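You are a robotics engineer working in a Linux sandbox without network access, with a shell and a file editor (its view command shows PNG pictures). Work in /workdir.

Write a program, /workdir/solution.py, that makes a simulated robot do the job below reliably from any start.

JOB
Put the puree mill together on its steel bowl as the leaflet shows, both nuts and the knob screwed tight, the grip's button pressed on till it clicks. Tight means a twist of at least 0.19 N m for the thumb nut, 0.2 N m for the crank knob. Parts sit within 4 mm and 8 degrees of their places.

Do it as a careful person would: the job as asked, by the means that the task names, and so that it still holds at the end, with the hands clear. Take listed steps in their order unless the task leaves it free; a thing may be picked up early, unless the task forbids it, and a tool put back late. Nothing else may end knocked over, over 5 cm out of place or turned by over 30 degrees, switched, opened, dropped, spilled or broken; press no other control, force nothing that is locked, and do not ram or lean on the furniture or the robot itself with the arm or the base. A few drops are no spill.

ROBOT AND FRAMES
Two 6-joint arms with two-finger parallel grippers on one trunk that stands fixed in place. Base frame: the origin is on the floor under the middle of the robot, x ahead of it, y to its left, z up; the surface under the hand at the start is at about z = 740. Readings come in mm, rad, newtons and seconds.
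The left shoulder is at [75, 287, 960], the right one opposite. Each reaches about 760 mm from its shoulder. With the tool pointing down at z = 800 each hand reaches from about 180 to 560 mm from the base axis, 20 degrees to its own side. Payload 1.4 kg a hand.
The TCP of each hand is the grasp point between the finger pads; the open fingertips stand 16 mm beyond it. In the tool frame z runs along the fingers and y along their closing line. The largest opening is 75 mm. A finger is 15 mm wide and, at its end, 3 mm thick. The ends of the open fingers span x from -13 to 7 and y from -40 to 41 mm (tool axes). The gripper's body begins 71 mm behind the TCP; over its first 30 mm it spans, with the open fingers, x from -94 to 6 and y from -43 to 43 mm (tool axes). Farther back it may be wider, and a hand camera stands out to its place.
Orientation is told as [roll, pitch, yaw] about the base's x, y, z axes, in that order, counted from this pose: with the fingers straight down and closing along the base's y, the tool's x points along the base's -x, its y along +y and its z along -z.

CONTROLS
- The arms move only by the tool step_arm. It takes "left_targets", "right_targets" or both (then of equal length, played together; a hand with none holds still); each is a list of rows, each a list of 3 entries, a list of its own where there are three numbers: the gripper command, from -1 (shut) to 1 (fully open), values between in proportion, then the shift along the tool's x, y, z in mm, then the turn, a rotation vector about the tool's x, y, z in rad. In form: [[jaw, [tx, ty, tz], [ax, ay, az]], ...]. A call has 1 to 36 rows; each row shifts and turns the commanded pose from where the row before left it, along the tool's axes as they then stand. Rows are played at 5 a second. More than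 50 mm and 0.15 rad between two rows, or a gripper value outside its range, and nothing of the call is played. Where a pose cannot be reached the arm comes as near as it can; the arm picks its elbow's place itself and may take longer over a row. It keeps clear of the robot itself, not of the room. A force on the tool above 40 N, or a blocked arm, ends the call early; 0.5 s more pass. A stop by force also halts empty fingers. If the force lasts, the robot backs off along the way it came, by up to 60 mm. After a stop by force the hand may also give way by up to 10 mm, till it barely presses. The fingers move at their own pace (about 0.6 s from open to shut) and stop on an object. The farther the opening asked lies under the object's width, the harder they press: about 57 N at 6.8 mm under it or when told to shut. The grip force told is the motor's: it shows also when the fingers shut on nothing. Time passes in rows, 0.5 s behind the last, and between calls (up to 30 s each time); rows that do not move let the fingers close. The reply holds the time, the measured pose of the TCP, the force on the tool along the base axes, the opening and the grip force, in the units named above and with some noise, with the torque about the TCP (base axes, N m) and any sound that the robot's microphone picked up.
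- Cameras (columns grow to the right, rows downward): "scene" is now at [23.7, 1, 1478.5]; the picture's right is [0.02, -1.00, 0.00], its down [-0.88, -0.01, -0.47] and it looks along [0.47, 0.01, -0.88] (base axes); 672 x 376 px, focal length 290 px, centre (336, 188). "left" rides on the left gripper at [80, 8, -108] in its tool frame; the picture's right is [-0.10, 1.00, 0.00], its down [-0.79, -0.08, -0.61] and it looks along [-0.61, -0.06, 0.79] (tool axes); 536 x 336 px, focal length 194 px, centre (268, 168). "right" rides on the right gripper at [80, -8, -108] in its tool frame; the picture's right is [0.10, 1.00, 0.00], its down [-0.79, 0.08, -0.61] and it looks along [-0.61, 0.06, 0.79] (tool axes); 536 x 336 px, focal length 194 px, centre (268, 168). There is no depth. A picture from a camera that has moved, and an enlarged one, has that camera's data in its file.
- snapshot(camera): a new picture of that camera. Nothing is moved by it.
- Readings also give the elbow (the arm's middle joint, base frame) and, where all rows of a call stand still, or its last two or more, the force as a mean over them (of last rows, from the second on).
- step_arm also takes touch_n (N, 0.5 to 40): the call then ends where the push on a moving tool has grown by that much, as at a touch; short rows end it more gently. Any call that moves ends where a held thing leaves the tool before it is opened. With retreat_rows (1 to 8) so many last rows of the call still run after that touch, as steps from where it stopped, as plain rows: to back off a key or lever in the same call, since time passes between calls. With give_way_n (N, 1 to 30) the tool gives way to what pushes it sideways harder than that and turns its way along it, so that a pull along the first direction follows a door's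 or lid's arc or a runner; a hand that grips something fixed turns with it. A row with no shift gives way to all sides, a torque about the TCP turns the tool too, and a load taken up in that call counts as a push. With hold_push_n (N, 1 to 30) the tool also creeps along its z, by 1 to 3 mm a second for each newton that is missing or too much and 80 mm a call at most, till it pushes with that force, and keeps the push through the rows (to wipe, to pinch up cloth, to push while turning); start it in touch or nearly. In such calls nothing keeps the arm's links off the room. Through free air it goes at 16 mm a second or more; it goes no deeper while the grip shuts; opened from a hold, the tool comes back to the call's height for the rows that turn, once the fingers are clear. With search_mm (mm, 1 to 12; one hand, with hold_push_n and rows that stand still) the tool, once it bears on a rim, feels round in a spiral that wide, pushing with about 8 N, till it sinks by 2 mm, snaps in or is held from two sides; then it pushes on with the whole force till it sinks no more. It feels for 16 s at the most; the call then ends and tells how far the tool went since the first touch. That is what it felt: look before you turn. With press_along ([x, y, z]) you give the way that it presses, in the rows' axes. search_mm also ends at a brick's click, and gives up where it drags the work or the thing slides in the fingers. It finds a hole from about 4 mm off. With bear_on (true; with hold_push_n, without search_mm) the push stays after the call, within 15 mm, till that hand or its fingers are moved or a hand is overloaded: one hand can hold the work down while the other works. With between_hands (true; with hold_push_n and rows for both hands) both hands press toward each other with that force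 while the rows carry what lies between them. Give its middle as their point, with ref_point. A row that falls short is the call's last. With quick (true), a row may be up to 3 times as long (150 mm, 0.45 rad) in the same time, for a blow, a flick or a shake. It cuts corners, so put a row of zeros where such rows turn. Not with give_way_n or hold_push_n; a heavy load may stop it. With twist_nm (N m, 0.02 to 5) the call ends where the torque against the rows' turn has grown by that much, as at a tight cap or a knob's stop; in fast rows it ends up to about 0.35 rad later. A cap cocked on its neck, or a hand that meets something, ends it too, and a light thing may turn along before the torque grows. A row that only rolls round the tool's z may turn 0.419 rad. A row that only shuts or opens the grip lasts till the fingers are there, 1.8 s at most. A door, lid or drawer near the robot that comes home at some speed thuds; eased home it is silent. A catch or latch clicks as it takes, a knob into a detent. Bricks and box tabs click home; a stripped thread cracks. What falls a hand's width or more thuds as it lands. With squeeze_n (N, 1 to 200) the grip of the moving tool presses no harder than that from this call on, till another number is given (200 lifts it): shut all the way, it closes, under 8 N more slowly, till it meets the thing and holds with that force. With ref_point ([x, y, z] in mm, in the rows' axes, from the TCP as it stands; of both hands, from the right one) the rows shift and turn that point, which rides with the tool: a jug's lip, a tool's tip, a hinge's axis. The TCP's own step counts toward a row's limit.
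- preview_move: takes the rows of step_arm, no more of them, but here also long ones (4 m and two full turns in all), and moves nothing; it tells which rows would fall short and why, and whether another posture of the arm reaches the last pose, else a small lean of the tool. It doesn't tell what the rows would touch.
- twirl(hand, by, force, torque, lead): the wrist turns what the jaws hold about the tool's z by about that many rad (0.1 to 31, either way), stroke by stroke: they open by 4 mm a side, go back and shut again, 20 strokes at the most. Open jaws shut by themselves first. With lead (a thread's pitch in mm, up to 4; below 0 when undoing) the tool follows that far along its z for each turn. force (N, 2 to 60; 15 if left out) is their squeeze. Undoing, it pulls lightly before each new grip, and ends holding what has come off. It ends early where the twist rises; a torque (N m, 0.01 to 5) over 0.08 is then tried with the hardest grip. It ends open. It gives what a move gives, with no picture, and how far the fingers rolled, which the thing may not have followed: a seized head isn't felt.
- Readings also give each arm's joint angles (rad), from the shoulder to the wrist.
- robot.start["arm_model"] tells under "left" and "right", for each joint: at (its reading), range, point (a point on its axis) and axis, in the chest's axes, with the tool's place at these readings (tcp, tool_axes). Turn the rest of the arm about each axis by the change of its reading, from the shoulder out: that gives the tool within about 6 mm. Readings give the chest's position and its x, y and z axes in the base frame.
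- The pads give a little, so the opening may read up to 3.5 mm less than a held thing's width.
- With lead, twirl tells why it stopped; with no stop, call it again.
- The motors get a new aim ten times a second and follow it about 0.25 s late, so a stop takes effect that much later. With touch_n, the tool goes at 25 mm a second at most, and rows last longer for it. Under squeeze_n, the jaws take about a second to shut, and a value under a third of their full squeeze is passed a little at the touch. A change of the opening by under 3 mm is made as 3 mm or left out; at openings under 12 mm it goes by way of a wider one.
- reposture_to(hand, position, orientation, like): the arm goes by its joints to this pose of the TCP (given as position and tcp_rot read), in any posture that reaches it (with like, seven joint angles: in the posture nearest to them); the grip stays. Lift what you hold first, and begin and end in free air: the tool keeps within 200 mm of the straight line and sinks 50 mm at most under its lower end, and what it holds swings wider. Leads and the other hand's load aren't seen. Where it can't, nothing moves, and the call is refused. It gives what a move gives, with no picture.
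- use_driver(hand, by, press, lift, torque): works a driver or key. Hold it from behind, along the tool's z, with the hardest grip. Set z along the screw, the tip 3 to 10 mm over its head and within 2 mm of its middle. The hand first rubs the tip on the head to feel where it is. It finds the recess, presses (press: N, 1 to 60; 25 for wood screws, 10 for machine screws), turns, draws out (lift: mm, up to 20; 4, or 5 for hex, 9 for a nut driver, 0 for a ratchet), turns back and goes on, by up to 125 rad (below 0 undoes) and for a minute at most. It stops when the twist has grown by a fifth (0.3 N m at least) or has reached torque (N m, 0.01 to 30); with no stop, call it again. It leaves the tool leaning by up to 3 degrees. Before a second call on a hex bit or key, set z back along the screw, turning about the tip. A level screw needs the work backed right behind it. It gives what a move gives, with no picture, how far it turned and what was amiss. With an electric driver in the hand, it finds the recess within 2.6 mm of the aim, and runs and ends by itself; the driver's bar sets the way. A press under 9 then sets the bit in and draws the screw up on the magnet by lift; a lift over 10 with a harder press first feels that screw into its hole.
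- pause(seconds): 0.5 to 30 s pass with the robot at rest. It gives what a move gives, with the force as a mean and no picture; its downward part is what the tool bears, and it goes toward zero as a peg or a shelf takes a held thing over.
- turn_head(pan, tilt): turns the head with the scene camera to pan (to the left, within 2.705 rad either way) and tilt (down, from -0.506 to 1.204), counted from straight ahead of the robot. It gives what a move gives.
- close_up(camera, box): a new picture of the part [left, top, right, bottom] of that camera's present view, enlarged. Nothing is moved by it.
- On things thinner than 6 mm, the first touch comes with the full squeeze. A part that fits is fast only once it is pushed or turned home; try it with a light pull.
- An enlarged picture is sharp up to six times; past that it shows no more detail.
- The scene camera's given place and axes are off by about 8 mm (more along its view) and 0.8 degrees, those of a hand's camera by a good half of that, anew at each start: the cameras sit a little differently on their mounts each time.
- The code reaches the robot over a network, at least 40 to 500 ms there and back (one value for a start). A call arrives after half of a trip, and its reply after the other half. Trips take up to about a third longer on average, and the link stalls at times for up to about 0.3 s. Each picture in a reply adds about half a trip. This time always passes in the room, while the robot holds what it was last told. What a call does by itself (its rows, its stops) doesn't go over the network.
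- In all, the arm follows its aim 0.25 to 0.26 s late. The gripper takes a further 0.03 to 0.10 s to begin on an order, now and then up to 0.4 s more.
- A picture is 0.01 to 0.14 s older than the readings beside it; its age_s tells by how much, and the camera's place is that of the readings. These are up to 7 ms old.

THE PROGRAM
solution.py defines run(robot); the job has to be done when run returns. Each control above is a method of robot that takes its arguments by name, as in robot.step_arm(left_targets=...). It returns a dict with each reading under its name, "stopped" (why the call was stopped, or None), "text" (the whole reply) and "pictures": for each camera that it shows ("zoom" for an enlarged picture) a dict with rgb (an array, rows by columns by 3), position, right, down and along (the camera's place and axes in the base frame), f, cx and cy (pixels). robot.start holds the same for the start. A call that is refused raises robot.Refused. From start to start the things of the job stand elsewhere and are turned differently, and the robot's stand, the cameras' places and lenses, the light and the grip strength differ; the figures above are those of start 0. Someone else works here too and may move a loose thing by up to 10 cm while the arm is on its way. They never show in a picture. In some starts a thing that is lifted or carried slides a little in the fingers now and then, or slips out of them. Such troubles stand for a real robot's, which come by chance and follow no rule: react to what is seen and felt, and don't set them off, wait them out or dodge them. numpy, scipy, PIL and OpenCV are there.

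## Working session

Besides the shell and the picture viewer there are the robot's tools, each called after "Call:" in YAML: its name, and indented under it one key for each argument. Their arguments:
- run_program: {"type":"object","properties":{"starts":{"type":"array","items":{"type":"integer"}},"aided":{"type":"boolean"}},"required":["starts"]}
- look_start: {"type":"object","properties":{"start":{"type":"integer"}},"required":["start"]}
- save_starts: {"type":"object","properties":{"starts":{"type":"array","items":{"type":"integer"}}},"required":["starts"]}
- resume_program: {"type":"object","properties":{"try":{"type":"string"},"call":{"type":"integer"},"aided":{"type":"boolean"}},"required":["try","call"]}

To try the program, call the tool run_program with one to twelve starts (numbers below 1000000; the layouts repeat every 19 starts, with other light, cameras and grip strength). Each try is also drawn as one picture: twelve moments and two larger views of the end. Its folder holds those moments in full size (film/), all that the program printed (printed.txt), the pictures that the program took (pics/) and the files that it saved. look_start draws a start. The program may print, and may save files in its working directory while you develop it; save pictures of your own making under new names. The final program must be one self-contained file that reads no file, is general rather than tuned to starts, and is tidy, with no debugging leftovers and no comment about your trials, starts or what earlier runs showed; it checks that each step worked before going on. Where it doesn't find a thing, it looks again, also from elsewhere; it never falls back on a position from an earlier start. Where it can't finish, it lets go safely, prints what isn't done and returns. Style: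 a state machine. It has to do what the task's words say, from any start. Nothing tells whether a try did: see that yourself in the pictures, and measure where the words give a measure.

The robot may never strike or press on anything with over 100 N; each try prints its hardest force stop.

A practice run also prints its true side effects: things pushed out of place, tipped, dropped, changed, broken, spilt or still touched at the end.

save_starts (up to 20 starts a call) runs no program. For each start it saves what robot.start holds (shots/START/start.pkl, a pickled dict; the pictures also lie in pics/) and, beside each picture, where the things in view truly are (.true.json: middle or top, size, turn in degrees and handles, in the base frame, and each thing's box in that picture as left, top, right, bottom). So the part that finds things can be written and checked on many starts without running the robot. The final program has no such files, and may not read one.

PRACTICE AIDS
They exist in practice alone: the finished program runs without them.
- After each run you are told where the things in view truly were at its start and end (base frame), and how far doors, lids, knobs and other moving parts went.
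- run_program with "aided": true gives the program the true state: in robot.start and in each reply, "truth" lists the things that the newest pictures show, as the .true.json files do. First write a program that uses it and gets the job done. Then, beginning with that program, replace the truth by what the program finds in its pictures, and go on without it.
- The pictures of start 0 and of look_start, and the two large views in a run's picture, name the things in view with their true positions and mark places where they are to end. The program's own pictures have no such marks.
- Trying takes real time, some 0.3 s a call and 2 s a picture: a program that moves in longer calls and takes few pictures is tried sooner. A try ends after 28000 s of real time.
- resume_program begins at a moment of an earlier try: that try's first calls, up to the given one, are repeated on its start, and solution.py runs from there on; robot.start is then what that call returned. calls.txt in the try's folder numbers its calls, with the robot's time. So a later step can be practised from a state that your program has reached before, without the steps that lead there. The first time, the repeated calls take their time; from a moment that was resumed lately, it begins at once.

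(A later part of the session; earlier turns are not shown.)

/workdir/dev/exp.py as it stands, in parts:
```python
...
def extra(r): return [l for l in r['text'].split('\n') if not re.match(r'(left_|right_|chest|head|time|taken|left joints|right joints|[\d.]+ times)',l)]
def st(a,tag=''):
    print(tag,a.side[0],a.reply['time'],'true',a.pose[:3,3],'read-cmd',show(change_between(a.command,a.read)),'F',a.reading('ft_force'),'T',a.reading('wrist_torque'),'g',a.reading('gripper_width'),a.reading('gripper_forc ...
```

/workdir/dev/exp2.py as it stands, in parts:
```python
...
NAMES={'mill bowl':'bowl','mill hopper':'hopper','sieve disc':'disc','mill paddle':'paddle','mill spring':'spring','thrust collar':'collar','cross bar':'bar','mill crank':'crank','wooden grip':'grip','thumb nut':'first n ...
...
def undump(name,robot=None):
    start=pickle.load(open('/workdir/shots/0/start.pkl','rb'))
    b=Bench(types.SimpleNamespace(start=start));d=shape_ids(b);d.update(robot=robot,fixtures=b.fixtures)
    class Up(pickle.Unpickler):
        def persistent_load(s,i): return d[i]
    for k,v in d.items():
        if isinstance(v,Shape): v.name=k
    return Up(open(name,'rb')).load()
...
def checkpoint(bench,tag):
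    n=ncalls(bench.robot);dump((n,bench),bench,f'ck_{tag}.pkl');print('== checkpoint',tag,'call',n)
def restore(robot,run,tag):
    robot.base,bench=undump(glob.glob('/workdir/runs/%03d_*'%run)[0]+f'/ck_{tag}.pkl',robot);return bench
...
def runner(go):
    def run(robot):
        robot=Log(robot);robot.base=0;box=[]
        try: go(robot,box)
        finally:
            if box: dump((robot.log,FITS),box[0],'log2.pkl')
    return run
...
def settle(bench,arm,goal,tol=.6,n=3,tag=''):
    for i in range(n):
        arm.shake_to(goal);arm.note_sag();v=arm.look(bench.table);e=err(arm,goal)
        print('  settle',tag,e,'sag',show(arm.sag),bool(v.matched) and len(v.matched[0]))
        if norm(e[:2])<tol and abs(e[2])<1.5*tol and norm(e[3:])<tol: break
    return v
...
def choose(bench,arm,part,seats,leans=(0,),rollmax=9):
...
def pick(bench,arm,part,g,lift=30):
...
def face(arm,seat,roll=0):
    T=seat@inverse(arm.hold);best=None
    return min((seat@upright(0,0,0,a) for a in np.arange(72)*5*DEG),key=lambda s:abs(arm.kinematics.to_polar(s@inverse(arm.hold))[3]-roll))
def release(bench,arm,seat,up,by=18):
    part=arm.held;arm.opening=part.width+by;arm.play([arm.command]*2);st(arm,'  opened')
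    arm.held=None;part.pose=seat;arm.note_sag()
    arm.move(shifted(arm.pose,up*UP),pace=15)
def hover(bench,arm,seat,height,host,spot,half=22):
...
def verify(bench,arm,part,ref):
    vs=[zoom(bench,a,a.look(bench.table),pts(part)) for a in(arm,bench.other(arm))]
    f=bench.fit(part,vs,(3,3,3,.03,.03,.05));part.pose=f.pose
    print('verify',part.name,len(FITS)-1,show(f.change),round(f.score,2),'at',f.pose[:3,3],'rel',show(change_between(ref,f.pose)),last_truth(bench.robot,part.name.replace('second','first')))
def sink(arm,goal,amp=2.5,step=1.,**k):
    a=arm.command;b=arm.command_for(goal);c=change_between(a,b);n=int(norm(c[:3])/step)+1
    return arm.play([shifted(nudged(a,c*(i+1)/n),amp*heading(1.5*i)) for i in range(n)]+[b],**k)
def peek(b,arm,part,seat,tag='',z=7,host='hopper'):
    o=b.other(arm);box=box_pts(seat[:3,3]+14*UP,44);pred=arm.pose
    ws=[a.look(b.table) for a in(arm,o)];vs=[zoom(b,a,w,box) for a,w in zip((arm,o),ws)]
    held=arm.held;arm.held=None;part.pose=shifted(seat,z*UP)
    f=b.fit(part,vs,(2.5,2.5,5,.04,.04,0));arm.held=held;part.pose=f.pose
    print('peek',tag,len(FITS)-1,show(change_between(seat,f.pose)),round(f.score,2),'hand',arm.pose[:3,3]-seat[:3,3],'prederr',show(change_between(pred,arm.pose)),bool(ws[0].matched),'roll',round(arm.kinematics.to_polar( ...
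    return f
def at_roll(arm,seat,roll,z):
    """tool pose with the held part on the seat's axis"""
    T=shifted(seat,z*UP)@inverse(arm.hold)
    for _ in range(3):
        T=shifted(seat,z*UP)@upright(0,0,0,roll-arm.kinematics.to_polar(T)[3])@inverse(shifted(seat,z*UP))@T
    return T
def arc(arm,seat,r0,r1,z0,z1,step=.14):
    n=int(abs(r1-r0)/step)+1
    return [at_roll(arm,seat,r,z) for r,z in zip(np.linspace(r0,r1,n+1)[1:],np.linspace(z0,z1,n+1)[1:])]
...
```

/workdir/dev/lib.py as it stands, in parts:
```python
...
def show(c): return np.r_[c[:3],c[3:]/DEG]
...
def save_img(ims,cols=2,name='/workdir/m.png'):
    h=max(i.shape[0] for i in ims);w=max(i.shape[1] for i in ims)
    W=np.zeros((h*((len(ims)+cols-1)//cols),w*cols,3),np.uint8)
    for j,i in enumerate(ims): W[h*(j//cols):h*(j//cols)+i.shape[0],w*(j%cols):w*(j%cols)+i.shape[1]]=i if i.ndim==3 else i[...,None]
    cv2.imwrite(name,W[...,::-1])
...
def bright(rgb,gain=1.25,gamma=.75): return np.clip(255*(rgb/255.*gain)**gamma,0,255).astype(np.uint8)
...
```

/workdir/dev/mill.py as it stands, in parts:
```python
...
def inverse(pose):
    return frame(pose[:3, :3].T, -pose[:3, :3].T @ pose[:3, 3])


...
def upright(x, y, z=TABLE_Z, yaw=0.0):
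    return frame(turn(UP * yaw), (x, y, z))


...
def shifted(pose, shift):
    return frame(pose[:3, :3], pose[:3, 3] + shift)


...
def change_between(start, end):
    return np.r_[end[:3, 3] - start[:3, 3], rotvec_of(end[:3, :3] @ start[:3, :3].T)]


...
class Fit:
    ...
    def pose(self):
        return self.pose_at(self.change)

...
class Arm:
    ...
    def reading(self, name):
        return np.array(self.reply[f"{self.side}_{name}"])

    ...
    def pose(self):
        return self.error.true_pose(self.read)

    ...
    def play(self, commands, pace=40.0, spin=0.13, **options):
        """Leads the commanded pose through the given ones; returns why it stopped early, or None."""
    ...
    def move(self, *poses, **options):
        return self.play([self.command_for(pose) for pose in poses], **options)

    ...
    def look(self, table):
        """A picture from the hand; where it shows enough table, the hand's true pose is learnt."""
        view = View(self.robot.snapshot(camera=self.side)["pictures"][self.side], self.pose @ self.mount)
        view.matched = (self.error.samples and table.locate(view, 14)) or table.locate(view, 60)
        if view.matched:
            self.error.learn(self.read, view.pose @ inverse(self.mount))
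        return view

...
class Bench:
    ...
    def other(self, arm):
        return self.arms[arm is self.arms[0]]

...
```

```bash
cd /workdir/dev; python3 -c "
from exp2 import *
log,F=undump(glob.glob('/workdir/runs/015_*')[0]+'/log2.pkl')
n=237
ims=[];t=0;last=None
for e in log[1:]:
    n+=1
    r=e[2];t=r.get('time') or t
    if e[0]=='step_arm' and t>550 and t<645: print(n,t,'wall',round(r['wall'],1),len(e[1].get('left_targets',[])))
    if t>550 and t<645 and e[0]=='snapshot':
        d={NAMES.get(x['name']):x for x in r.get('truth',[]) if x['centre'][2]>758}
        s=[(k[:4],*map(int,v['centre']),int(v['yaw']),v['tilt']) for k,v in d.items() if k in('bowl','hopper','disc','paddle','spring','collar')]
        if s!=last and len(s)==6: print('   ',s);last=s
        if t>625 and 'right' in r['pictures']: ims.append(bright(list(r['pictures'].values())[0]['rgb'])[::-1,::-1][136:,170:400])
save_img([cv2.resize(i,None,fx=2.5,fy=2.5) for i in ims],2)
"
```

```text
287 553.8 wall 9.3 18
    [('bowl', 355, 6, 777, -111, 0), ('hopp', 355, 7, 842, 84, 0), ('disc', 356, 7, 820, 107, 0), ('padd', 356, 8, 854, 54, 0), ('spri', 357, 8, 851, -122, 0), ('coll', 356, 8, 862, 149, 0)]
292 561.1 wall 32.1 27
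293 562.1 wall 1.5 1
    [('bowl', 355, 6, 777, -111, 0), ('hopp', 355, 7, 842, 83, 0), ('disc', 356, 8, 820, 106, 0), ('padd', 356, 8, 854, 53, 0), ('spri', 356, 9, 851, -123, 0), ('coll', 356, 8, 862, 149, 0)]
296 565.2 wall 1.7 10
301 567.5 wall 2.5 1
302 571.1 wall 18.5 15
303 572.1 wall 1.7 1
    [('bowl', 355, 6, 777, -111, 0), ('hopp', 355, 7, 842, 83, 0), ('disc', 355, 8, 820, 106, 0), ('padd', 355, 8, 854, 53, 0), ('spri', 356, 9, 851, -123, 0), ('coll', 356, 8, 862, 149, 0)]
306 575.4 wall 1.7 10
311 577.6 wall 2.1 1
312 583.7 wall 30.0 27
313 584.7 wall 1.4 1
    [('bowl', 355, 6, 777, -111, 0), ('hopp', 355, 7, 842, 83, 0), ('disc', 356, 7, 820, 105, 0), ('padd', 356, 8, 854, 53, 0), ('spri', 356, 8, 851, -123, 0), ('coll', 356, 8, 862, 148, 0)]
316 587.8 wall 1.8 10
321 590.0 wall 2.3 1
322 593.6 wall 19.6 15
323 594.4 wall 1.5 1
    [('bowl', 355, 6, 777, -111, 0), ('hopp', 355, 7, 842, 82, 0), ('disc', 356, 7, 820, 105, 0), ('padd', 356, 8, 854, 52, 0), ('spri', 356, 8, 851, -124, 0), ('coll', 356, 8, 862, 148, 0)]
326 597.5 wall 1.7 10
331 599.7 wall 2.5 1
332 605.7 wall 34.8 27
333 606.7 wall 1.7 1
    [('bowl', 354, 8, 777, -112, 0), ('hopp', 354, 9, 842, 81, 0), ('disc', 354, 9, 820, 102, 0), ('padd', 354, 9, 854, 58, 0), ('spri', 354, 9, 851, -124, 0), ('coll', 354, 9, 862, 150, 0)]
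336 609.8 wall 1.7 10
341 612.0 wall 2.4 1
342 615.7 wall 19.3 15
343 616.7 wall 1.8 1
    [('bowl', 355, 9, 777, -112, 0), ('hopp', 355, 10, 842, 82, 0), ('disc', 355, 11, 820, 105, 0), ('padd', 355, 11, 854, 61, 0), ('spri', 356, 11, 851, -122, 0), ('coll', 356, 11, 862, 151, 0)]
346 619.8 wall 1.9 10
351 622.7 wall 5.3 1
352 628.8 wall 32.3 27
353 629.8 wall 2.8 1
    [('bowl', 358, 5, 777, -112, 0), ('hopp', 357, 5, 842, 83, 0), ('disc', 357, 6, 820, 117, 0), ('padd', 357, 6, 854, 73, 0), ('spri', 357, 6, 851, -113, 0), ('coll', 357, 6, 862, 160, 0)]
356 632.9 wall 1.7 10
361 635.8 wall 7.4 1
362 639.4 wall 24.8 15
363 640.4 wall 8.8 1
366 643.7 wall 1.7 10
```

View /workdir/m.png

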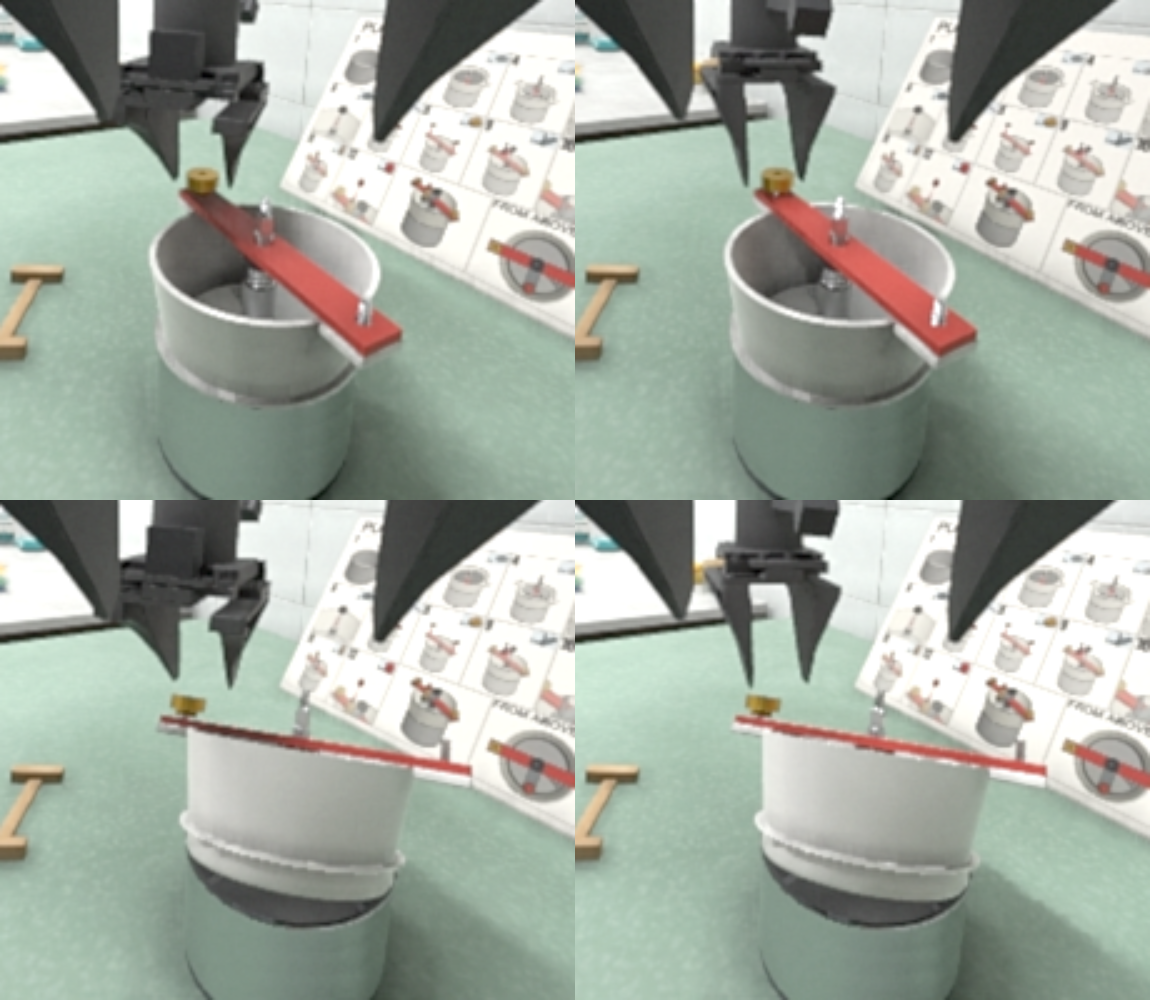

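```bash
cd /workdir; cat >> dev/exp2.py <<'E'
def spy(b,arm,tag):
    o=b.other(arm);w=b.robot.log[-1][2].get('wall',0);r=b.robot.snapshot(camera=o.side)
    d={NAMES.get(x['name']):x for x in r.get('truth',[]) if x['centre'][2]>758}
    print(f'{tag:7s}',arm.reply['time'],f'w{w:.1f}',np.round(show(change_between(arm.command,arm.read)),1),arm.reading('gripper_width'),arm.reading('gripper_force'),'|'.join(k[:3]+' '+' '.join(str(int(q)) for q in(*d[k]['centre'],d[k]['yaw'],d[k]['tilt'])) for k in('bowl','hopper','disc','paddle','bar','first nut','crank','knob') if k in d and (k!='crank' or d[k]['centre'][2]>800)),*extra(arm.reply))
    return d
E
cat > solution.py <<'E'
import sys; sys.path.insert(0,'/workdir/dev')
from exp2 import *
def go(robot,box):
    b=restore(robot,12,'bar');box.append(b);L,R=b.arms;p=b.parts
    p['paddle'].pose=upright(*p['paddle'].pose[:3,3],54*DEG)
    part=p['bar'];H=p['hopper'].pose;part.pose=upright(265,206,754,-126*DEG)
    g,seat=choose(b,L,part,[H@upright(0,0,66,a) for a in(0,np.pi)],(0,12));pick(b,L,part,g)
    seat=hover(b,L,seat,50,p['hopper'],H[:3,3]+70*UP,100);T=seat@inverse(L.hold)
    settle(b,L,shifted(T,24*UP),.7,2);sink(L,shifted(T,-2*UP),step=1.);st(L,'down')
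    release(b,L,seat,60);verify(b,L,part,seat)
    for A,name,x in((L,'first nut',86),):
        H=p['hopper'].pose;O=b.other(A)
        part=p[name];g,_=choose(b,A,part,None);pick(b,A,part,g);W=1.85
        seat=face(A,H@upright(x,0,72),-1.)
        seat=hover(b,A,seat,28,p['hopper'],seat[:3,3]+5*UP)
        A.move(*arc(A,seat,-1,W,28,20,.3),spin=.44,quick=True);A.look(b.table)
        settle(b,A,at_roll(A,seat,W,16),.6,3)
        sink(A,at_roll(A,seat,W,4),step=.7);spy(b,A,'down')
        A.opening=23.5;z=5.
        for i in range(9):
            rs=np.linspace(W,-W,2 if i<2 else 6)
            for r0,r1 in zip(rs,rs[1:]):
                A.move(*arc(A,seat,r0,r1,z-1,z-1,.37 if i==1 else .25),spin=.44,quick=True);d=spy(b,A,f'fwd{i}')
                if d and (d['hopper']['tilt']>3 or d.get('disc',d['hopper'])['centre'][2]<800):
                    for k in range(4): A.play([A.command]);spy(b,A,'still')
                    return
            A.opening=42;A.play([A.command]);spy(b,A,'open')
            if i==0: A.hold[0,3]=0;A.held=None
            A.move(*arc(A,seat,-W,W,z,z,.4),spin=.44,quick=True)
            f=peek(b,A,part,seat,i,z);z=f.pose[2,3]-seat[2,3];seat=shifted(seat,(f.pose[:3,3]-seat[:3,3])*(1,1,0));b.seat,b.z=seat,z
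            checkpoint(b,f's{i}')
            if f.score<.4: return
            A.opening=23.5;A.play([A.command]);spy(b,A,'shut')
run=runner(go)
E
cd dev; python3 mock.py 2>&1 | tail -4
```

```text
open    174.0 w0.0 [ 0. -0. -0. -0.  0. -0.] 42.00000000000001 0.1  
peek 8 15 [0. 0. 5. 0. 0. 0.] 0.7 hand [-0.01  0.02 25.  ] prederr [0. 0. 0. 0. 0. 0.] True roll 1.85 []
== checkpoint s8 call 377
shut    177.6 w0.0 [ 0. -0. -0.  0.  0. -0.] 23.5 0.1  
```

Call:
resume_program:
  try: "012_start0"
  call: 237
  aided: true

```text
start 0: the program ran to its end; ended at 567 s after 63 calls; force stops 0; side effects: mill nut0 is still touched; picture: runs/016_start0/film.png
truly, at the start (base frame, mm): mill bowl middle [409.0, 15.0, 777.0], turned -110.0 degrees; mill hopper middle [498.0, 348.0, 782.0], turned -159.0 degrees; sieve disc middle [540.0, -158.0, 757.0], turned 81.0 degrees; mill paddle middle [549.0, -321.0, 788.0], turned -41.0 degrees; mill spring middle [216.0, -21.0, 747.0], turned 135.0 degrees; thrust collar middle [404.0, -171.0, 743.0], turned 120.0 degrees; cross bar middle [261.0, 206.0, 757.0], turned -125.0 degrees; mill crank middle [310.0, -121.0, 767.0], turned -83.0 degrees; wooden grip middle [220.0, -223.0, 757.0], turned -119.0 degrees; thumb nut middle [387.0, 147.0, 747.0], turned -9.0 degrees; thumb nut middle [514.0, 171.0, 747.0], turned -157.0 degrees; crank knob middle [233.0, -377.0, 747.0], turned 168.0 degrees; grip button middle [325.0, -198.0, 747.0], turned -38.0 degrees; bar rest middle [261.0, 206.0, 747.0], turned -125.0 degrees
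truly, at the end (base frame, mm): mill bowl middle [350.0, 5.0, 777.0], turned -113.0 degrees; mill hopper middle [350.0, 5.0, 842.0], turned 81.0 degrees; mill paddle middle [350.0, 6.0, 848.0], turned 41.0 degrees; mill spring middle [350.0, 6.0, 845.0], turned 131.0 degrees; thrust collar middle [351.0, 5.0, 856.0], turned 132.0 degrees; cross bar middle [350.0, 4.0, 869.0], turned 81.0 degrees; mill crank middle [310.0, -121.0, 767.0], turned -83.0 degrees; wooden grip middle [220.0, -223.0, 757.0], turned -119.0 degrees; thumb nut middle [364.0, 90.0, 884.0], turned -169.0 degrees; thumb nut middle [514.0, 171.0, 747.0], turned -157.0 degrees; crank knob middle [233.0, -377.0, 747.0], turned 168.0 degrees; bar rest middle [261.0, 206.0, 747.0], turned -125.0 degrees; leaflet middle [749.0, 81.0, 873.0], turned -92.0 degrees
35] 0.35 at [351.73   5.98 869.35] rel [-4.75 -2.25  3.39 -1.07 -1.94 -2.35] [('cross bar', [350.0, 5.0, 879.0], 82.0, 6, [866.0, 892.0])]
choose first nut 10.4 [361.39  -0.43 760.     0.8    0.     0.     0.  ]
pick first nut fit 4 [ 0.03  0.08 -0.   -0.    0.   -0.  ] 0.72
  settle grasp [ 1.95  3.83 -3.26 -0.11 -0.07  0.  ] sag [-3.87  0.07 -1.38  0.41  0.16 -0.29] 358
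  settle grasp [ 0.34 -1.03  0.43 -0.17 -0.21 -0.07] sag [-3.41 -0.67 -0.85  0.23 -0.03 -0.29] 376
  closed l 520.4 true [388.43 147.42 760.42] read-cmd [-3.31 -0.57 -0.85  0.25 -0.09 -0.29] F [0.3 0.6 0.5] T [ 0.03  0.   -0.02] g 24.9 56.9
  lifted l 525.0 true [386.76 149.2  787.91] read-cmd [-4.7   0.22 -2.94  0.47  0.55 -0.35] F [ 0.9 -0.5 -0.9] T [-0.01 -0.03  0.  ] g 24.9 56.8
  held [0] 5 [ 0.05  0.08  0.25 -0.67  0.31  0.01] 0.71 186
  held [1] 5 [ 0.1  -0.16  0.8  -0.55  0.16 -0.  ] 0.67 126
  held [0, 1] 5 [-0.17  0.    0.66 -0.59  0.15  0.01] 0.62 307
  host [0] 6 [-5.85 -1.12 -0.  ] [ 0.08  0.02 -2.83] 0.56 465
  host [1] 6 [-5.87 -1.15 -0.  ] [ 0.11  0.02 -2.64] 0.53 217
  host [0, 1] 6 [-5.88 -1.14  0.01] [ 0.11  0.06 -2.83] 0.56 678
  settle  [ 0.23  1.46 -1.26  0.22  0.23  0.22] sag [-2.38  0.01 -2.78  0.54  0.5  -0.02] 194
  settle  [-1.63 -0.24 -1.34  0.1   0.09  0.05] sag [-4.16 -0.22 -3.93  0.7   0.57 -0.03] 186
  settle  [ 0.66 -0.1   1.35 -0.03 -0.16 -0.19] sag [-2.89  0.14 -2.67  0.68  0.38 -0.04] 191
down    559.0 w9.5 [-4.  -0.7 -1.1  0.6  0.4 -0.2] 24.6 57.4 bow 350 5 777 -113 0|hop 350 6 842 82 0|dis 344 3 764 113 0|pad 350 6 848 42 4|bar 350 5 878 82 5|fir 362 91 885 41 0
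fwd0    562.8 w13.6 [-2.6 -0.7 -3.4  0.6  0.5  0.4] 25.2 14.3 bow 350 5 777 -113 0|hop 350 5 842 81 0|dis 344 3 764 113 0|pad 350 6 848 41 4|bar 350 5 878 81 5|fir 364 90 884 -169 0
still   563.7 w1.9 [-2.8 -1.  -3.6  0.6  0.5  0.4] 25.2 14.0 bow 350 5 777 -113 0|hop 350 5 842 81 0|dis 344 3 764 113 0|pad 350 6 848 41 4|bar 350 5 878 81 5|fir 364 90 884 -169 0
still   564.7 w1.9 [-2.8 -1.  -3.6  0.6  0.5  0.4] 25.2 14.2 bow 350 5 777 -113 0|hop 350 5 842 81 0|dis 344 3 764 113 0|pad 350 6 848 41 4|bar 350 5 878 81 5|fir 364 90 884 -169 0
still   565.7 w2.6 [-2.8 -1.  -3.6  0.6  0.5  0.4] 25.2 13.6 bow 350 5 777 -113 0|hop 350 5 842 81 0|dis 344 3 764 113 0|pad 350 6 848 41 5|bar 350 4 869 81 0|fir 364 90 884 -169 0
still   566.6 w4.0 [-2.8 -1.  -3.6  0.6  0.5  0.4] 25.2 14.3 bow 350 5 777 -113 0|hop 350 5 842 81 0|dis 344 3 764 113 0|pad 350 6 848 41 5|bar 350 4 869 81 0|fir 364 90 884 -169 0
```

```bash
cd /workdir; tail -n +32 runs/016_start0/printed.txt | grep -v checkpoint | sed 's/  */ /g' | cut -c1-200
```

```text
 settle [ 0.66 -0.1 1.35 -0.03 -0.16 -0.19] sag [-2.89 0.14 -2.67 0.68 0.38 -0.04] 191
down 559.0 w9.5 [-4. -0.7 -1.1 0.6 0.4 -0.2] 24.6 57.4 bow 350 5 777 -113 0|hop 350 6 842 82 0|dis 344 3 764 113 0|pad 350 6 848 42 4|bar 350 5 878 82 5|fir 362 91 885 41 0
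fwd0 562.8 w13.6 [-2.6 -0.7 -3.4 0.6 0.5 0.4] 25.2 14.3 bow 350 5 777 -113 0|hop 350 5 842 81 0|dis 344 3 764 113 0|pad 350 6 848 41 4|bar 350 5 878 81 5|fir 364 90 884 -169 0
still 563.7 w1.9 [-2.8 -1. -3.6 0.6 0.5 0.4] 25.2 14.0 bow 350 5 777 -113 0|hop 350 5 842 81 0|dis 344 3 764 113 0|pad 350 6 848 41 4|bar 350 5 878 81 5|fir 364 90 884 -169 0
still 564.7 w1.9 [-2.8 -1. -3.6 0.6 0.5 0.4] 25.2 14.2 bow 350 5 777 -113 0|hop 350 5 842 81 0|dis 344 3 764 113 0|pad 350 6 848 41 4|bar 350 5 878 81 5|fir 364 90 884 -169 0
still 565.7 w2.6 [-2.8 -1. -3.6 0.6 0.5 0.4] 25.2 13.6 bow 350 5 777 -113 0|hop 350 5 842 81 0|dis 344 3 764 113 0|pad 350 6 848 41 5|bar 350 4 869 81 0|fir 364 90 884 -169 0
still 566.6 w4.0 [-2.8 -1. -3.6 0.6 0.5 0.4] 25.2 14.3 bow 350 5 777 -113 0|hop 350 5 842 81 0|dis 344 3 764 113 0|pad 350 6 848 41 5|bar 350 4 869 81 0|fir 364 90 884 -169 0
```

```bash
cd /workdir; head -18 runs/016_start0/printed.txt | sed 's/  */ /g' | cut -c1-220; cd dev; cat > hist.py <<'E'
from exp2 import *
def hist(run,n0,t0,t1,names=('bowl','hopper','disc','paddle','spring','collar','bar'),cam=None):
    log,F=undump(glob.glob('/workdir/runs/%03d_*'%run)[0]+'/log2.pkl')
    n=n0;ims=[];t=0;last=None
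    for e in log[1:]:
        n+=1
        r=e[2];t=r.get('time') or t
        if not t0<t<t1: continue
        if e[0]=='step_arm': print(n,t,'wall',round(r['wall'],1),{k[0]:len(v) for k,v in e[1].items() if 'targets' in k},*extra(r))
        if e[0]=='snapshot':
            d={NAMES.get(x['name']):x for x in r.get('truth',[]) if x['centre'][2]>758}
            s='|'.join(k[:3]+' '+' '.join(str(int(q)) for q in(*d[k]['centre'],d[k]['yaw'],d[k]['tilt'])) for k in names if k in d)
            if s!=last: print('   ',s);last=s
            if cam in r['pictures']: ims.append(bright(r['pictures'][cam]['rgb'])[::-1,::-1])
    return ims
E
python3 -c "
from hist import *
ims=hist(16,237,470,510,cam='right');save_img([cv2.resize(i[116:,170:400],None,fx=2.5,fy=2.5) for i in ims],2)"
```

```text
choose bar 12.2 [222.09 -0.54 767. 1.48 0. 0. 0. ]
pick bar fit 0 [ 0.31 -1.33 -0. -0. -0. 0.22] 0.79
 settle grasp [-2.54 -2.05 -4.29 -0.11 -0.28 0.06] sag [-3.19 -1.06 -1.61 0.26 -0.1 0.25] 228
 settle grasp [-0.96 0.75 -1.08 0.08 0.23 -0.05] sag [-3.48 -0.07 -2.45 0.44 0.16 0.32] 194
 closed l 463.4 true [248.75 187.91 765.92] read-cmd [-3.48 0.03 -2.45 0.44 0.16 0.32] F [ 0.2 0.6 -0.1] T [-0.06 -0.02 0.02] g 25.2 57.0
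 lifted l 468.2 true [248.03 186.57 796.8 ] read-cmd [-5.18 -0.55 -2.66 0.45 0.48 0.04] F [-0.2 0.2 0.3] T [-0.03 0.03 -0.02] g 25.2 56.7
 held [0] 1 [-0.24 0.07 -0.34 0.3 -0.88 0.34] 0.64 347
 held [1] 1 [ 1.26 0.85 -0.02 0.63 0. 0.15] 0.83 455
 held [0, 1] 1 [-0.11 -0.01 -0.58 0.91 -0.2 0.48] 0.73 814
 host [0] 2 [0.09 0.02 0. ] [ 0.01 -0.06 -0.06] 0.74 453
 host [1] 2 [-0.18 -0.03 -0. ] [-0.02 -0. 0.02] 0.62 959
 host [0, 1] 2 [ 0.04 0.14 -0.19] [-0.03 -0.03 0.06] 0.66 1373
 settle [ 1.83 0.77 1.56 -0.44 0. -0.23] sag [-2.76 -1.84 -2.13 0.13 0.14 -0.12] 146
 settle [-0.01 -0.47 0.64 0.22 -0.45 0.15] sag [-2.72 -2.09 -1.53 0.34 -0.24 0.05] 160
down l 499.2 true [356.22 31.67 879.85] read-cmd [-5.28 -2.61 1.91 0.39 0.19 -0.19] F [ 4.9 -6.5 3.8] T [ 0.24 0.11 -0.05] g 25.2 56.6
 opened l 500.4 true [356.61 32.36 879.35] read-cmd [-4.88 -1.91 1.41 0.51 0.17 -0.08] F [-1.2 -0.9 1.5] T [ 0.05 0.02 -0.02] g 44.2 0.1
verify bar 3 [-2.72 4.5 3.39 -2.04 0.87 -2.35] 0.35 at [351.73 5.98 869.35] rel [-4.75 -2.25 3.39 -1.07 -1.94 -2.35] [('cross bar', [350.0, 5.0, 879.0], 82.0, 6, [866.0, 892.0])]
choose first nut 10.4 [361.39 -0.43 760. 0.8 0. 0. 0. ]
247 476.2 wall 9.1 {'l': 36}
248 479.6 wall 3.7 {'l': 14}
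249 480.5 wall 0.9 {'r': 1}
    bow 355 6 777 -111 0|hop 355 7 842 84 0|dis 356 7 820 107 0|pad 356 7 854 54 0|spr 356 8 851 -121 0|col 356 8 862 151 0|bar 356 5 918 84 0
254 488.0 wall 8.0 {'l': 18}
    bow 355 6 777 -111 0|hop 355 7 842 84 0|dis 356 7 820 107 0|pad 356 7 854 54 0|spr 356 8 851 -121 0|col 356 8 862 151 0|bar 357 7 895 84 1
256 492.6 wall 6.1 {'l': 18}
    bow 355 6 777 -111 0|hop 355 7 842 84 0|dis 356 7 820 107 0|pad 356 7 854 54 1|spr 356 8 852 -121 1|col 356 8 862 150 1|bar 356 6 894 85 1
258 499.2 wall 20.0 {'l': 28}
259 500.4 wall 2.7 {'l': 2}
260 502.0 wall 1.1 {'l': 5}
    bow 350 5 777 -113 0|hop 349 6 842 81 0|dis 344 2 764 113 0|pad 350 6 848 42 4|spr 350 6 846 131 4|col 351 5 856 133 4|bar 350 5 879 82 6
265 509.1 wall 3.5 {'l': 24}
```

View /workdir/m.png

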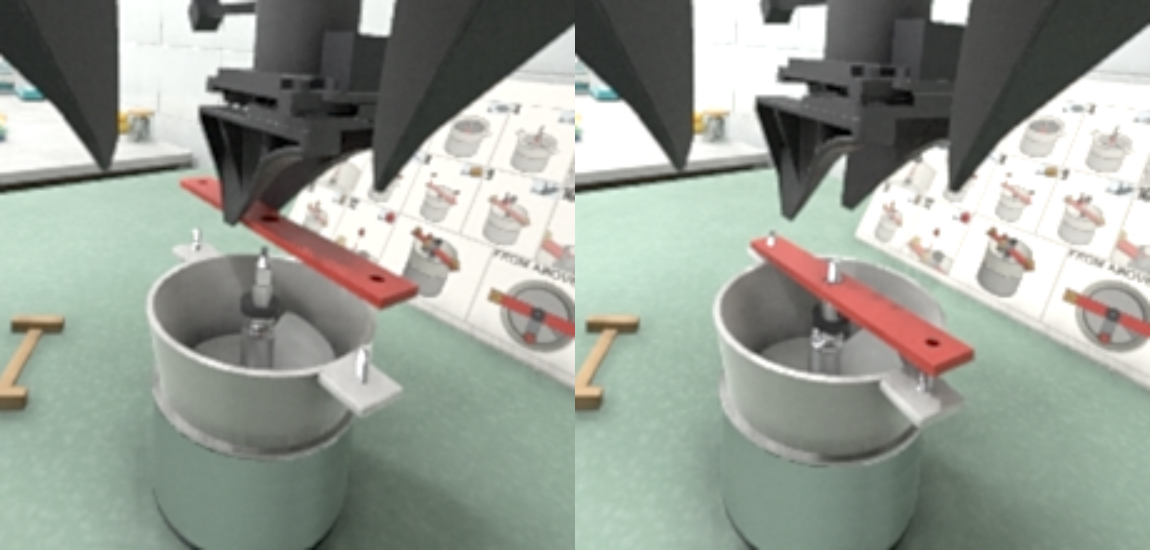

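```bash
cd /workdir; cat > solution.py <<'E'
import sys; sys.path.insert(0,'/workdir/dev')
from exp2 import *
def go(robot,box):
    b=restore(robot,14,'pulled');box.append(b);L,R=b.arms;p=b.parts
    A=L;O=R;part=p['first nut'];W=1.8;z=5.5
    seat=p['hopper'].pose@upright(86,0,72)
    A.move(at_roll(A,seat,-W,6),pace=4);d=spy(b,A,'down')
    if d and not(d['disc']['centre'][2]>800 and d['first nut']['centre'][2]>880): return
    for i in range(9):
        A.opening=42;A.play([A.command]);spy(b,A,'open')
        if i==0: A.hold[0,3]=0;A.held=None
        A.move(*arc(A,seat,-W,W,z,z,.4),spin=.44,quick=True)
        f=peek(b,A,part,seat,i,z);z=f.pose[2,3]-seat[2,3];seat=shifted(seat,(f.pose[:3,3]-seat[:3,3])*(1,1,0));b.seat,b.z=seat,z
        checkpoint(b,f's{i}')
        if f.score<.4 or z<.8: return
        A.opening=23.5;A.play([A.command]);spy(b,A,'shut')
        rs=np.linspace(W,-W,6)
        for r0,r1 in zip(rs,rs[1:]):
            A.move(*arc(A,seat,r0,r1,z-1,z-1,.25),spin=.44,quick=True);d=spy(b,A,f'fwd{i}')
            if d and (d['hopper']['tilt']>3 or d.get('disc',d['hopper'])['centre'][2]<800):
                for k in range(4): A.play([A.command]);spy(b,A,'still')
                return
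run=runner(go)
E
cd dev; python3 mock.py 2>&1 | tail -4
```

```text
fwd8    96.6 w0.0 [ 0.  0.  0. -0. -0. -0.] 23.5 0.1  
fwd8    97.9 w0.0 [ 0.  0.  0. -0. -0. -0.] 23.5 0.1  
fwd8    99.2 w0.0 [ 0.  0.  0.  0.  0. -0.] 23.5 0.1  
fwd8    100.5 w0.0 [ 0.  0.  0.  0.  0. -0.] 23.5 0.1  
```

Call:
resume_program:
  try: "014_start0"
  call: 303
  aided: true

```text
start 0: the program ran to its end; ended at 685 s after 161 calls; force stops 0; side effects: none; picture: runs/017_start0/film.png
truly, at the start (base frame, mm): mill bowl middle [409.0, 15.0, 777.0], turned -110.0 degrees; mill hopper middle [498.0, 348.0, 782.0], turned -159.0 degrees; sieve disc middle [540.0, -158.0, 757.0], turned 81.0 degrees; mill paddle middle [549.0, -321.0, 788.0], turned -41.0 degrees; mill spring middle [216.0, -21.0, 747.0], turned 135.0 degrees; thrust collar middle [404.0, -171.0, 743.0], turned 120.0 degrees; cross bar middle [261.0, 206.0, 757.0], turned -125.0 degrees; mill crank middle [310.0, -121.0, 767.0], turned -83.0 degrees; wooden grip middle [220.0, -223.0, 757.0], turned -119.0 degrees; thumb nut middle [387.0, 147.0, 747.0], turned -9.0 degrees; thumb nut middle [514.0, 171.0, 747.0], turned -157.0 degrees; crank knob middle [233.0, -377.0, 747.0], turned 168.0 degrees; grip button middle [325.0, -198.0, 747.0], turned -38.0 degrees; bar rest middle [261.0, 206.0, 747.0], turned -125.0 degrees
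truly, at the end (base frame, mm): mill bowl middle [354.0, -1.0, 777.0], turned -117.0 degrees; mill hopper middle [355.0, -1.0, 842.0], turned 81.0 degrees; sieve disc middle [353.0, 0.0, 824.0], turned 103.0 degrees; mill paddle middle [350.0, 1.0, 857.0], turned 43.0 degrees; mill spring middle [349.0, 0.0, 855.0], turned -155.0 degrees; cross bar middle [348.0, 1.0, 872.0], turned 75.0 degrees; mill crank middle [310.0, -121.0, 767.0], turned -83.0 degrees; wooden grip middle [220.0, -223.0, 757.0], turned -119.0 degrees; thumb nut middle [369.0, 84.0, 880.0], turned -29.0 degrees; thumb nut middle [514.0, 171.0, 747.0], turned -157.0 degrees; crank knob middle [233.0, -377.0, 747.0], turned 168.0 degrees; bar rest middle [261.0, 206.0, 747.0], turned -125.0 degrees; leaflet middle [749.0, 81.0, 873.0], turned -92.0 degrees
0 95 881 -53 0
fwd6    663.9 w6.4 [-5.5  0.7  0.1  0.2  0.2  0.8] 24.9 16.2 bow 350 11 777 -119 0|hop 350 12 842 76 0|dis 349 12 823 96 3|pad 345 13 857 36 6|bar 343 14 872 71 4|fir 371 95 881 -95 0
fwd6    665.2 w5.1 [-4.   0.8 -1.2  0.7  0.3  0.6] 24.9 15.4 bow 350 11 777 -119 0|hop 351 11 842 76 0|dis 349 12 823 96 3|pad 345 13 857 36 6|bar 343 14 872 70 4|fir 371 95 881 -137 0
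fwd6    666.6 w5.6 [-2.7  0.1 -2.   0.5 -0.1  0.8] 24.9 14.8 bow 350 11 777 -119 0|hop 351 11 842 76 0|dis 349 12 823 95 3|pad 345 13 857 36 6|bar 343 14 872 70 4|fir 372 95 881 -178 0
open    667.8 w1.5 [-3.9  0.6 -2.3  0.3 -0.   0.8] 41.7 0.0 bow 350 11 777 -119 0|hop 351 11 842 76 0|dis 349 12 823 95 3|pad 345 13 857 36 6|bar 343 14 872 70 4|fir 371 95 881 -178 0
peek 7 7 [ 1.32 -0.14  1.62 -0.3   0.09  0.  ] 0.77 hand [-0.13 -2.72 22.79] prederr [-0.13 -0.75  0.25 -0.    0.12 -0.06] True roll 1.8 [([351.0, 11.0, 842.0], 76.0, 0), ([371.0, 95.0, 881.0], -178.0, 0)]
== checkpoint s7 call 445
shut    672.8 w2.5 [-4.6 -1.8 -2.5  0.2  0.2 -0.1] 24.9 15.8 bow 350 11 777 -119 0|hop 350 12 842 76 0|dis 349 12 823 96 3|pad 345 13 857 36 6|bar 343 14 872 70 4|fir 371 95 881 -178 0
fwd7    674.1 w4.9 [-7.3 -2.1 -0.4 -0.2  0.5  0.3] 24.9 16.0 bow 350 11 777 -119 0|hop 350 12 842 75 0|dis 348 13 823 95 3|pad 345 13 857 35 6|bar 343 14 872 70 3|fir 372 95 880 141 0
fwd7    675.5 w5.2 [-6.9  0.2 -0.2  0.1  0.7  0.7] 24.9 16.0 bow 350 11 777 -119 0|hop 350 12 842 75 0|dis 348 13 823 95 3|pad 345 13 857 35 6|bar 343 14 872 70 3|fir 372 95 880 100 0
fwd7    676.9 w4.8 [-5.6  0.7 -0.2  0.6  0.4  0.6] 24.9 15.4 bow 350 11 777 -119 0|hop 350 12 842 75 0|dis 348 13 823 95 3|pad 345 13 857 35 6|bar 343 14 872 69 3|fir 372 95 880 58 0
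fwd7    678.2 w4.3 [-3.7  1.  -1.3  0.7  0.4  0.8] 24.9 15.8 bow 350 11 777 -119 0|hop 350 12 842 75 0|dis 348 13 823 94 3|pad 345 13 857 34 6|bar 343 14 872 69 2|fir 373 95 880 17 0
fwd7    679.8 w5.7 [-4.2 -2.6 -3.8 -0.2  0.3  0.4] 25.2 16.4 bow 357 5 777 -118 0|hop 357 6 842 81 0|dis 355 7 823 101 3|pad 352 7 857 41 6|bar 350 8 872 75 2|fir 370 91 880 -31 0
open    681.0 w2.5 [-2.5 -3.8 -3.5 -0.3 -0.4  0.3] 41.7 0.0 bow 354 -1 777 -117 0|hop 354 -2 842 83 0|dis 352 -2 824 105 3|pad 349 -1 857 46 6|bar 347 -1 872 77 2|fir 365 83 880 -29 0
peek 8 8 [ 0.76 -5.97 -1.2   0.8  -0.4  -0.  ] 0.48 hand [-0.01 -1.23 22.15] prederr [-0.46  0.07 -0.05 -0.06  0.   -0.13] True roll 1.79 [([355.0, -1.0, 842.0], 81.0, 0), ([369.0, 84.0, 880.0], -29.0, 0)]
== checkpoint s8 call 464
```

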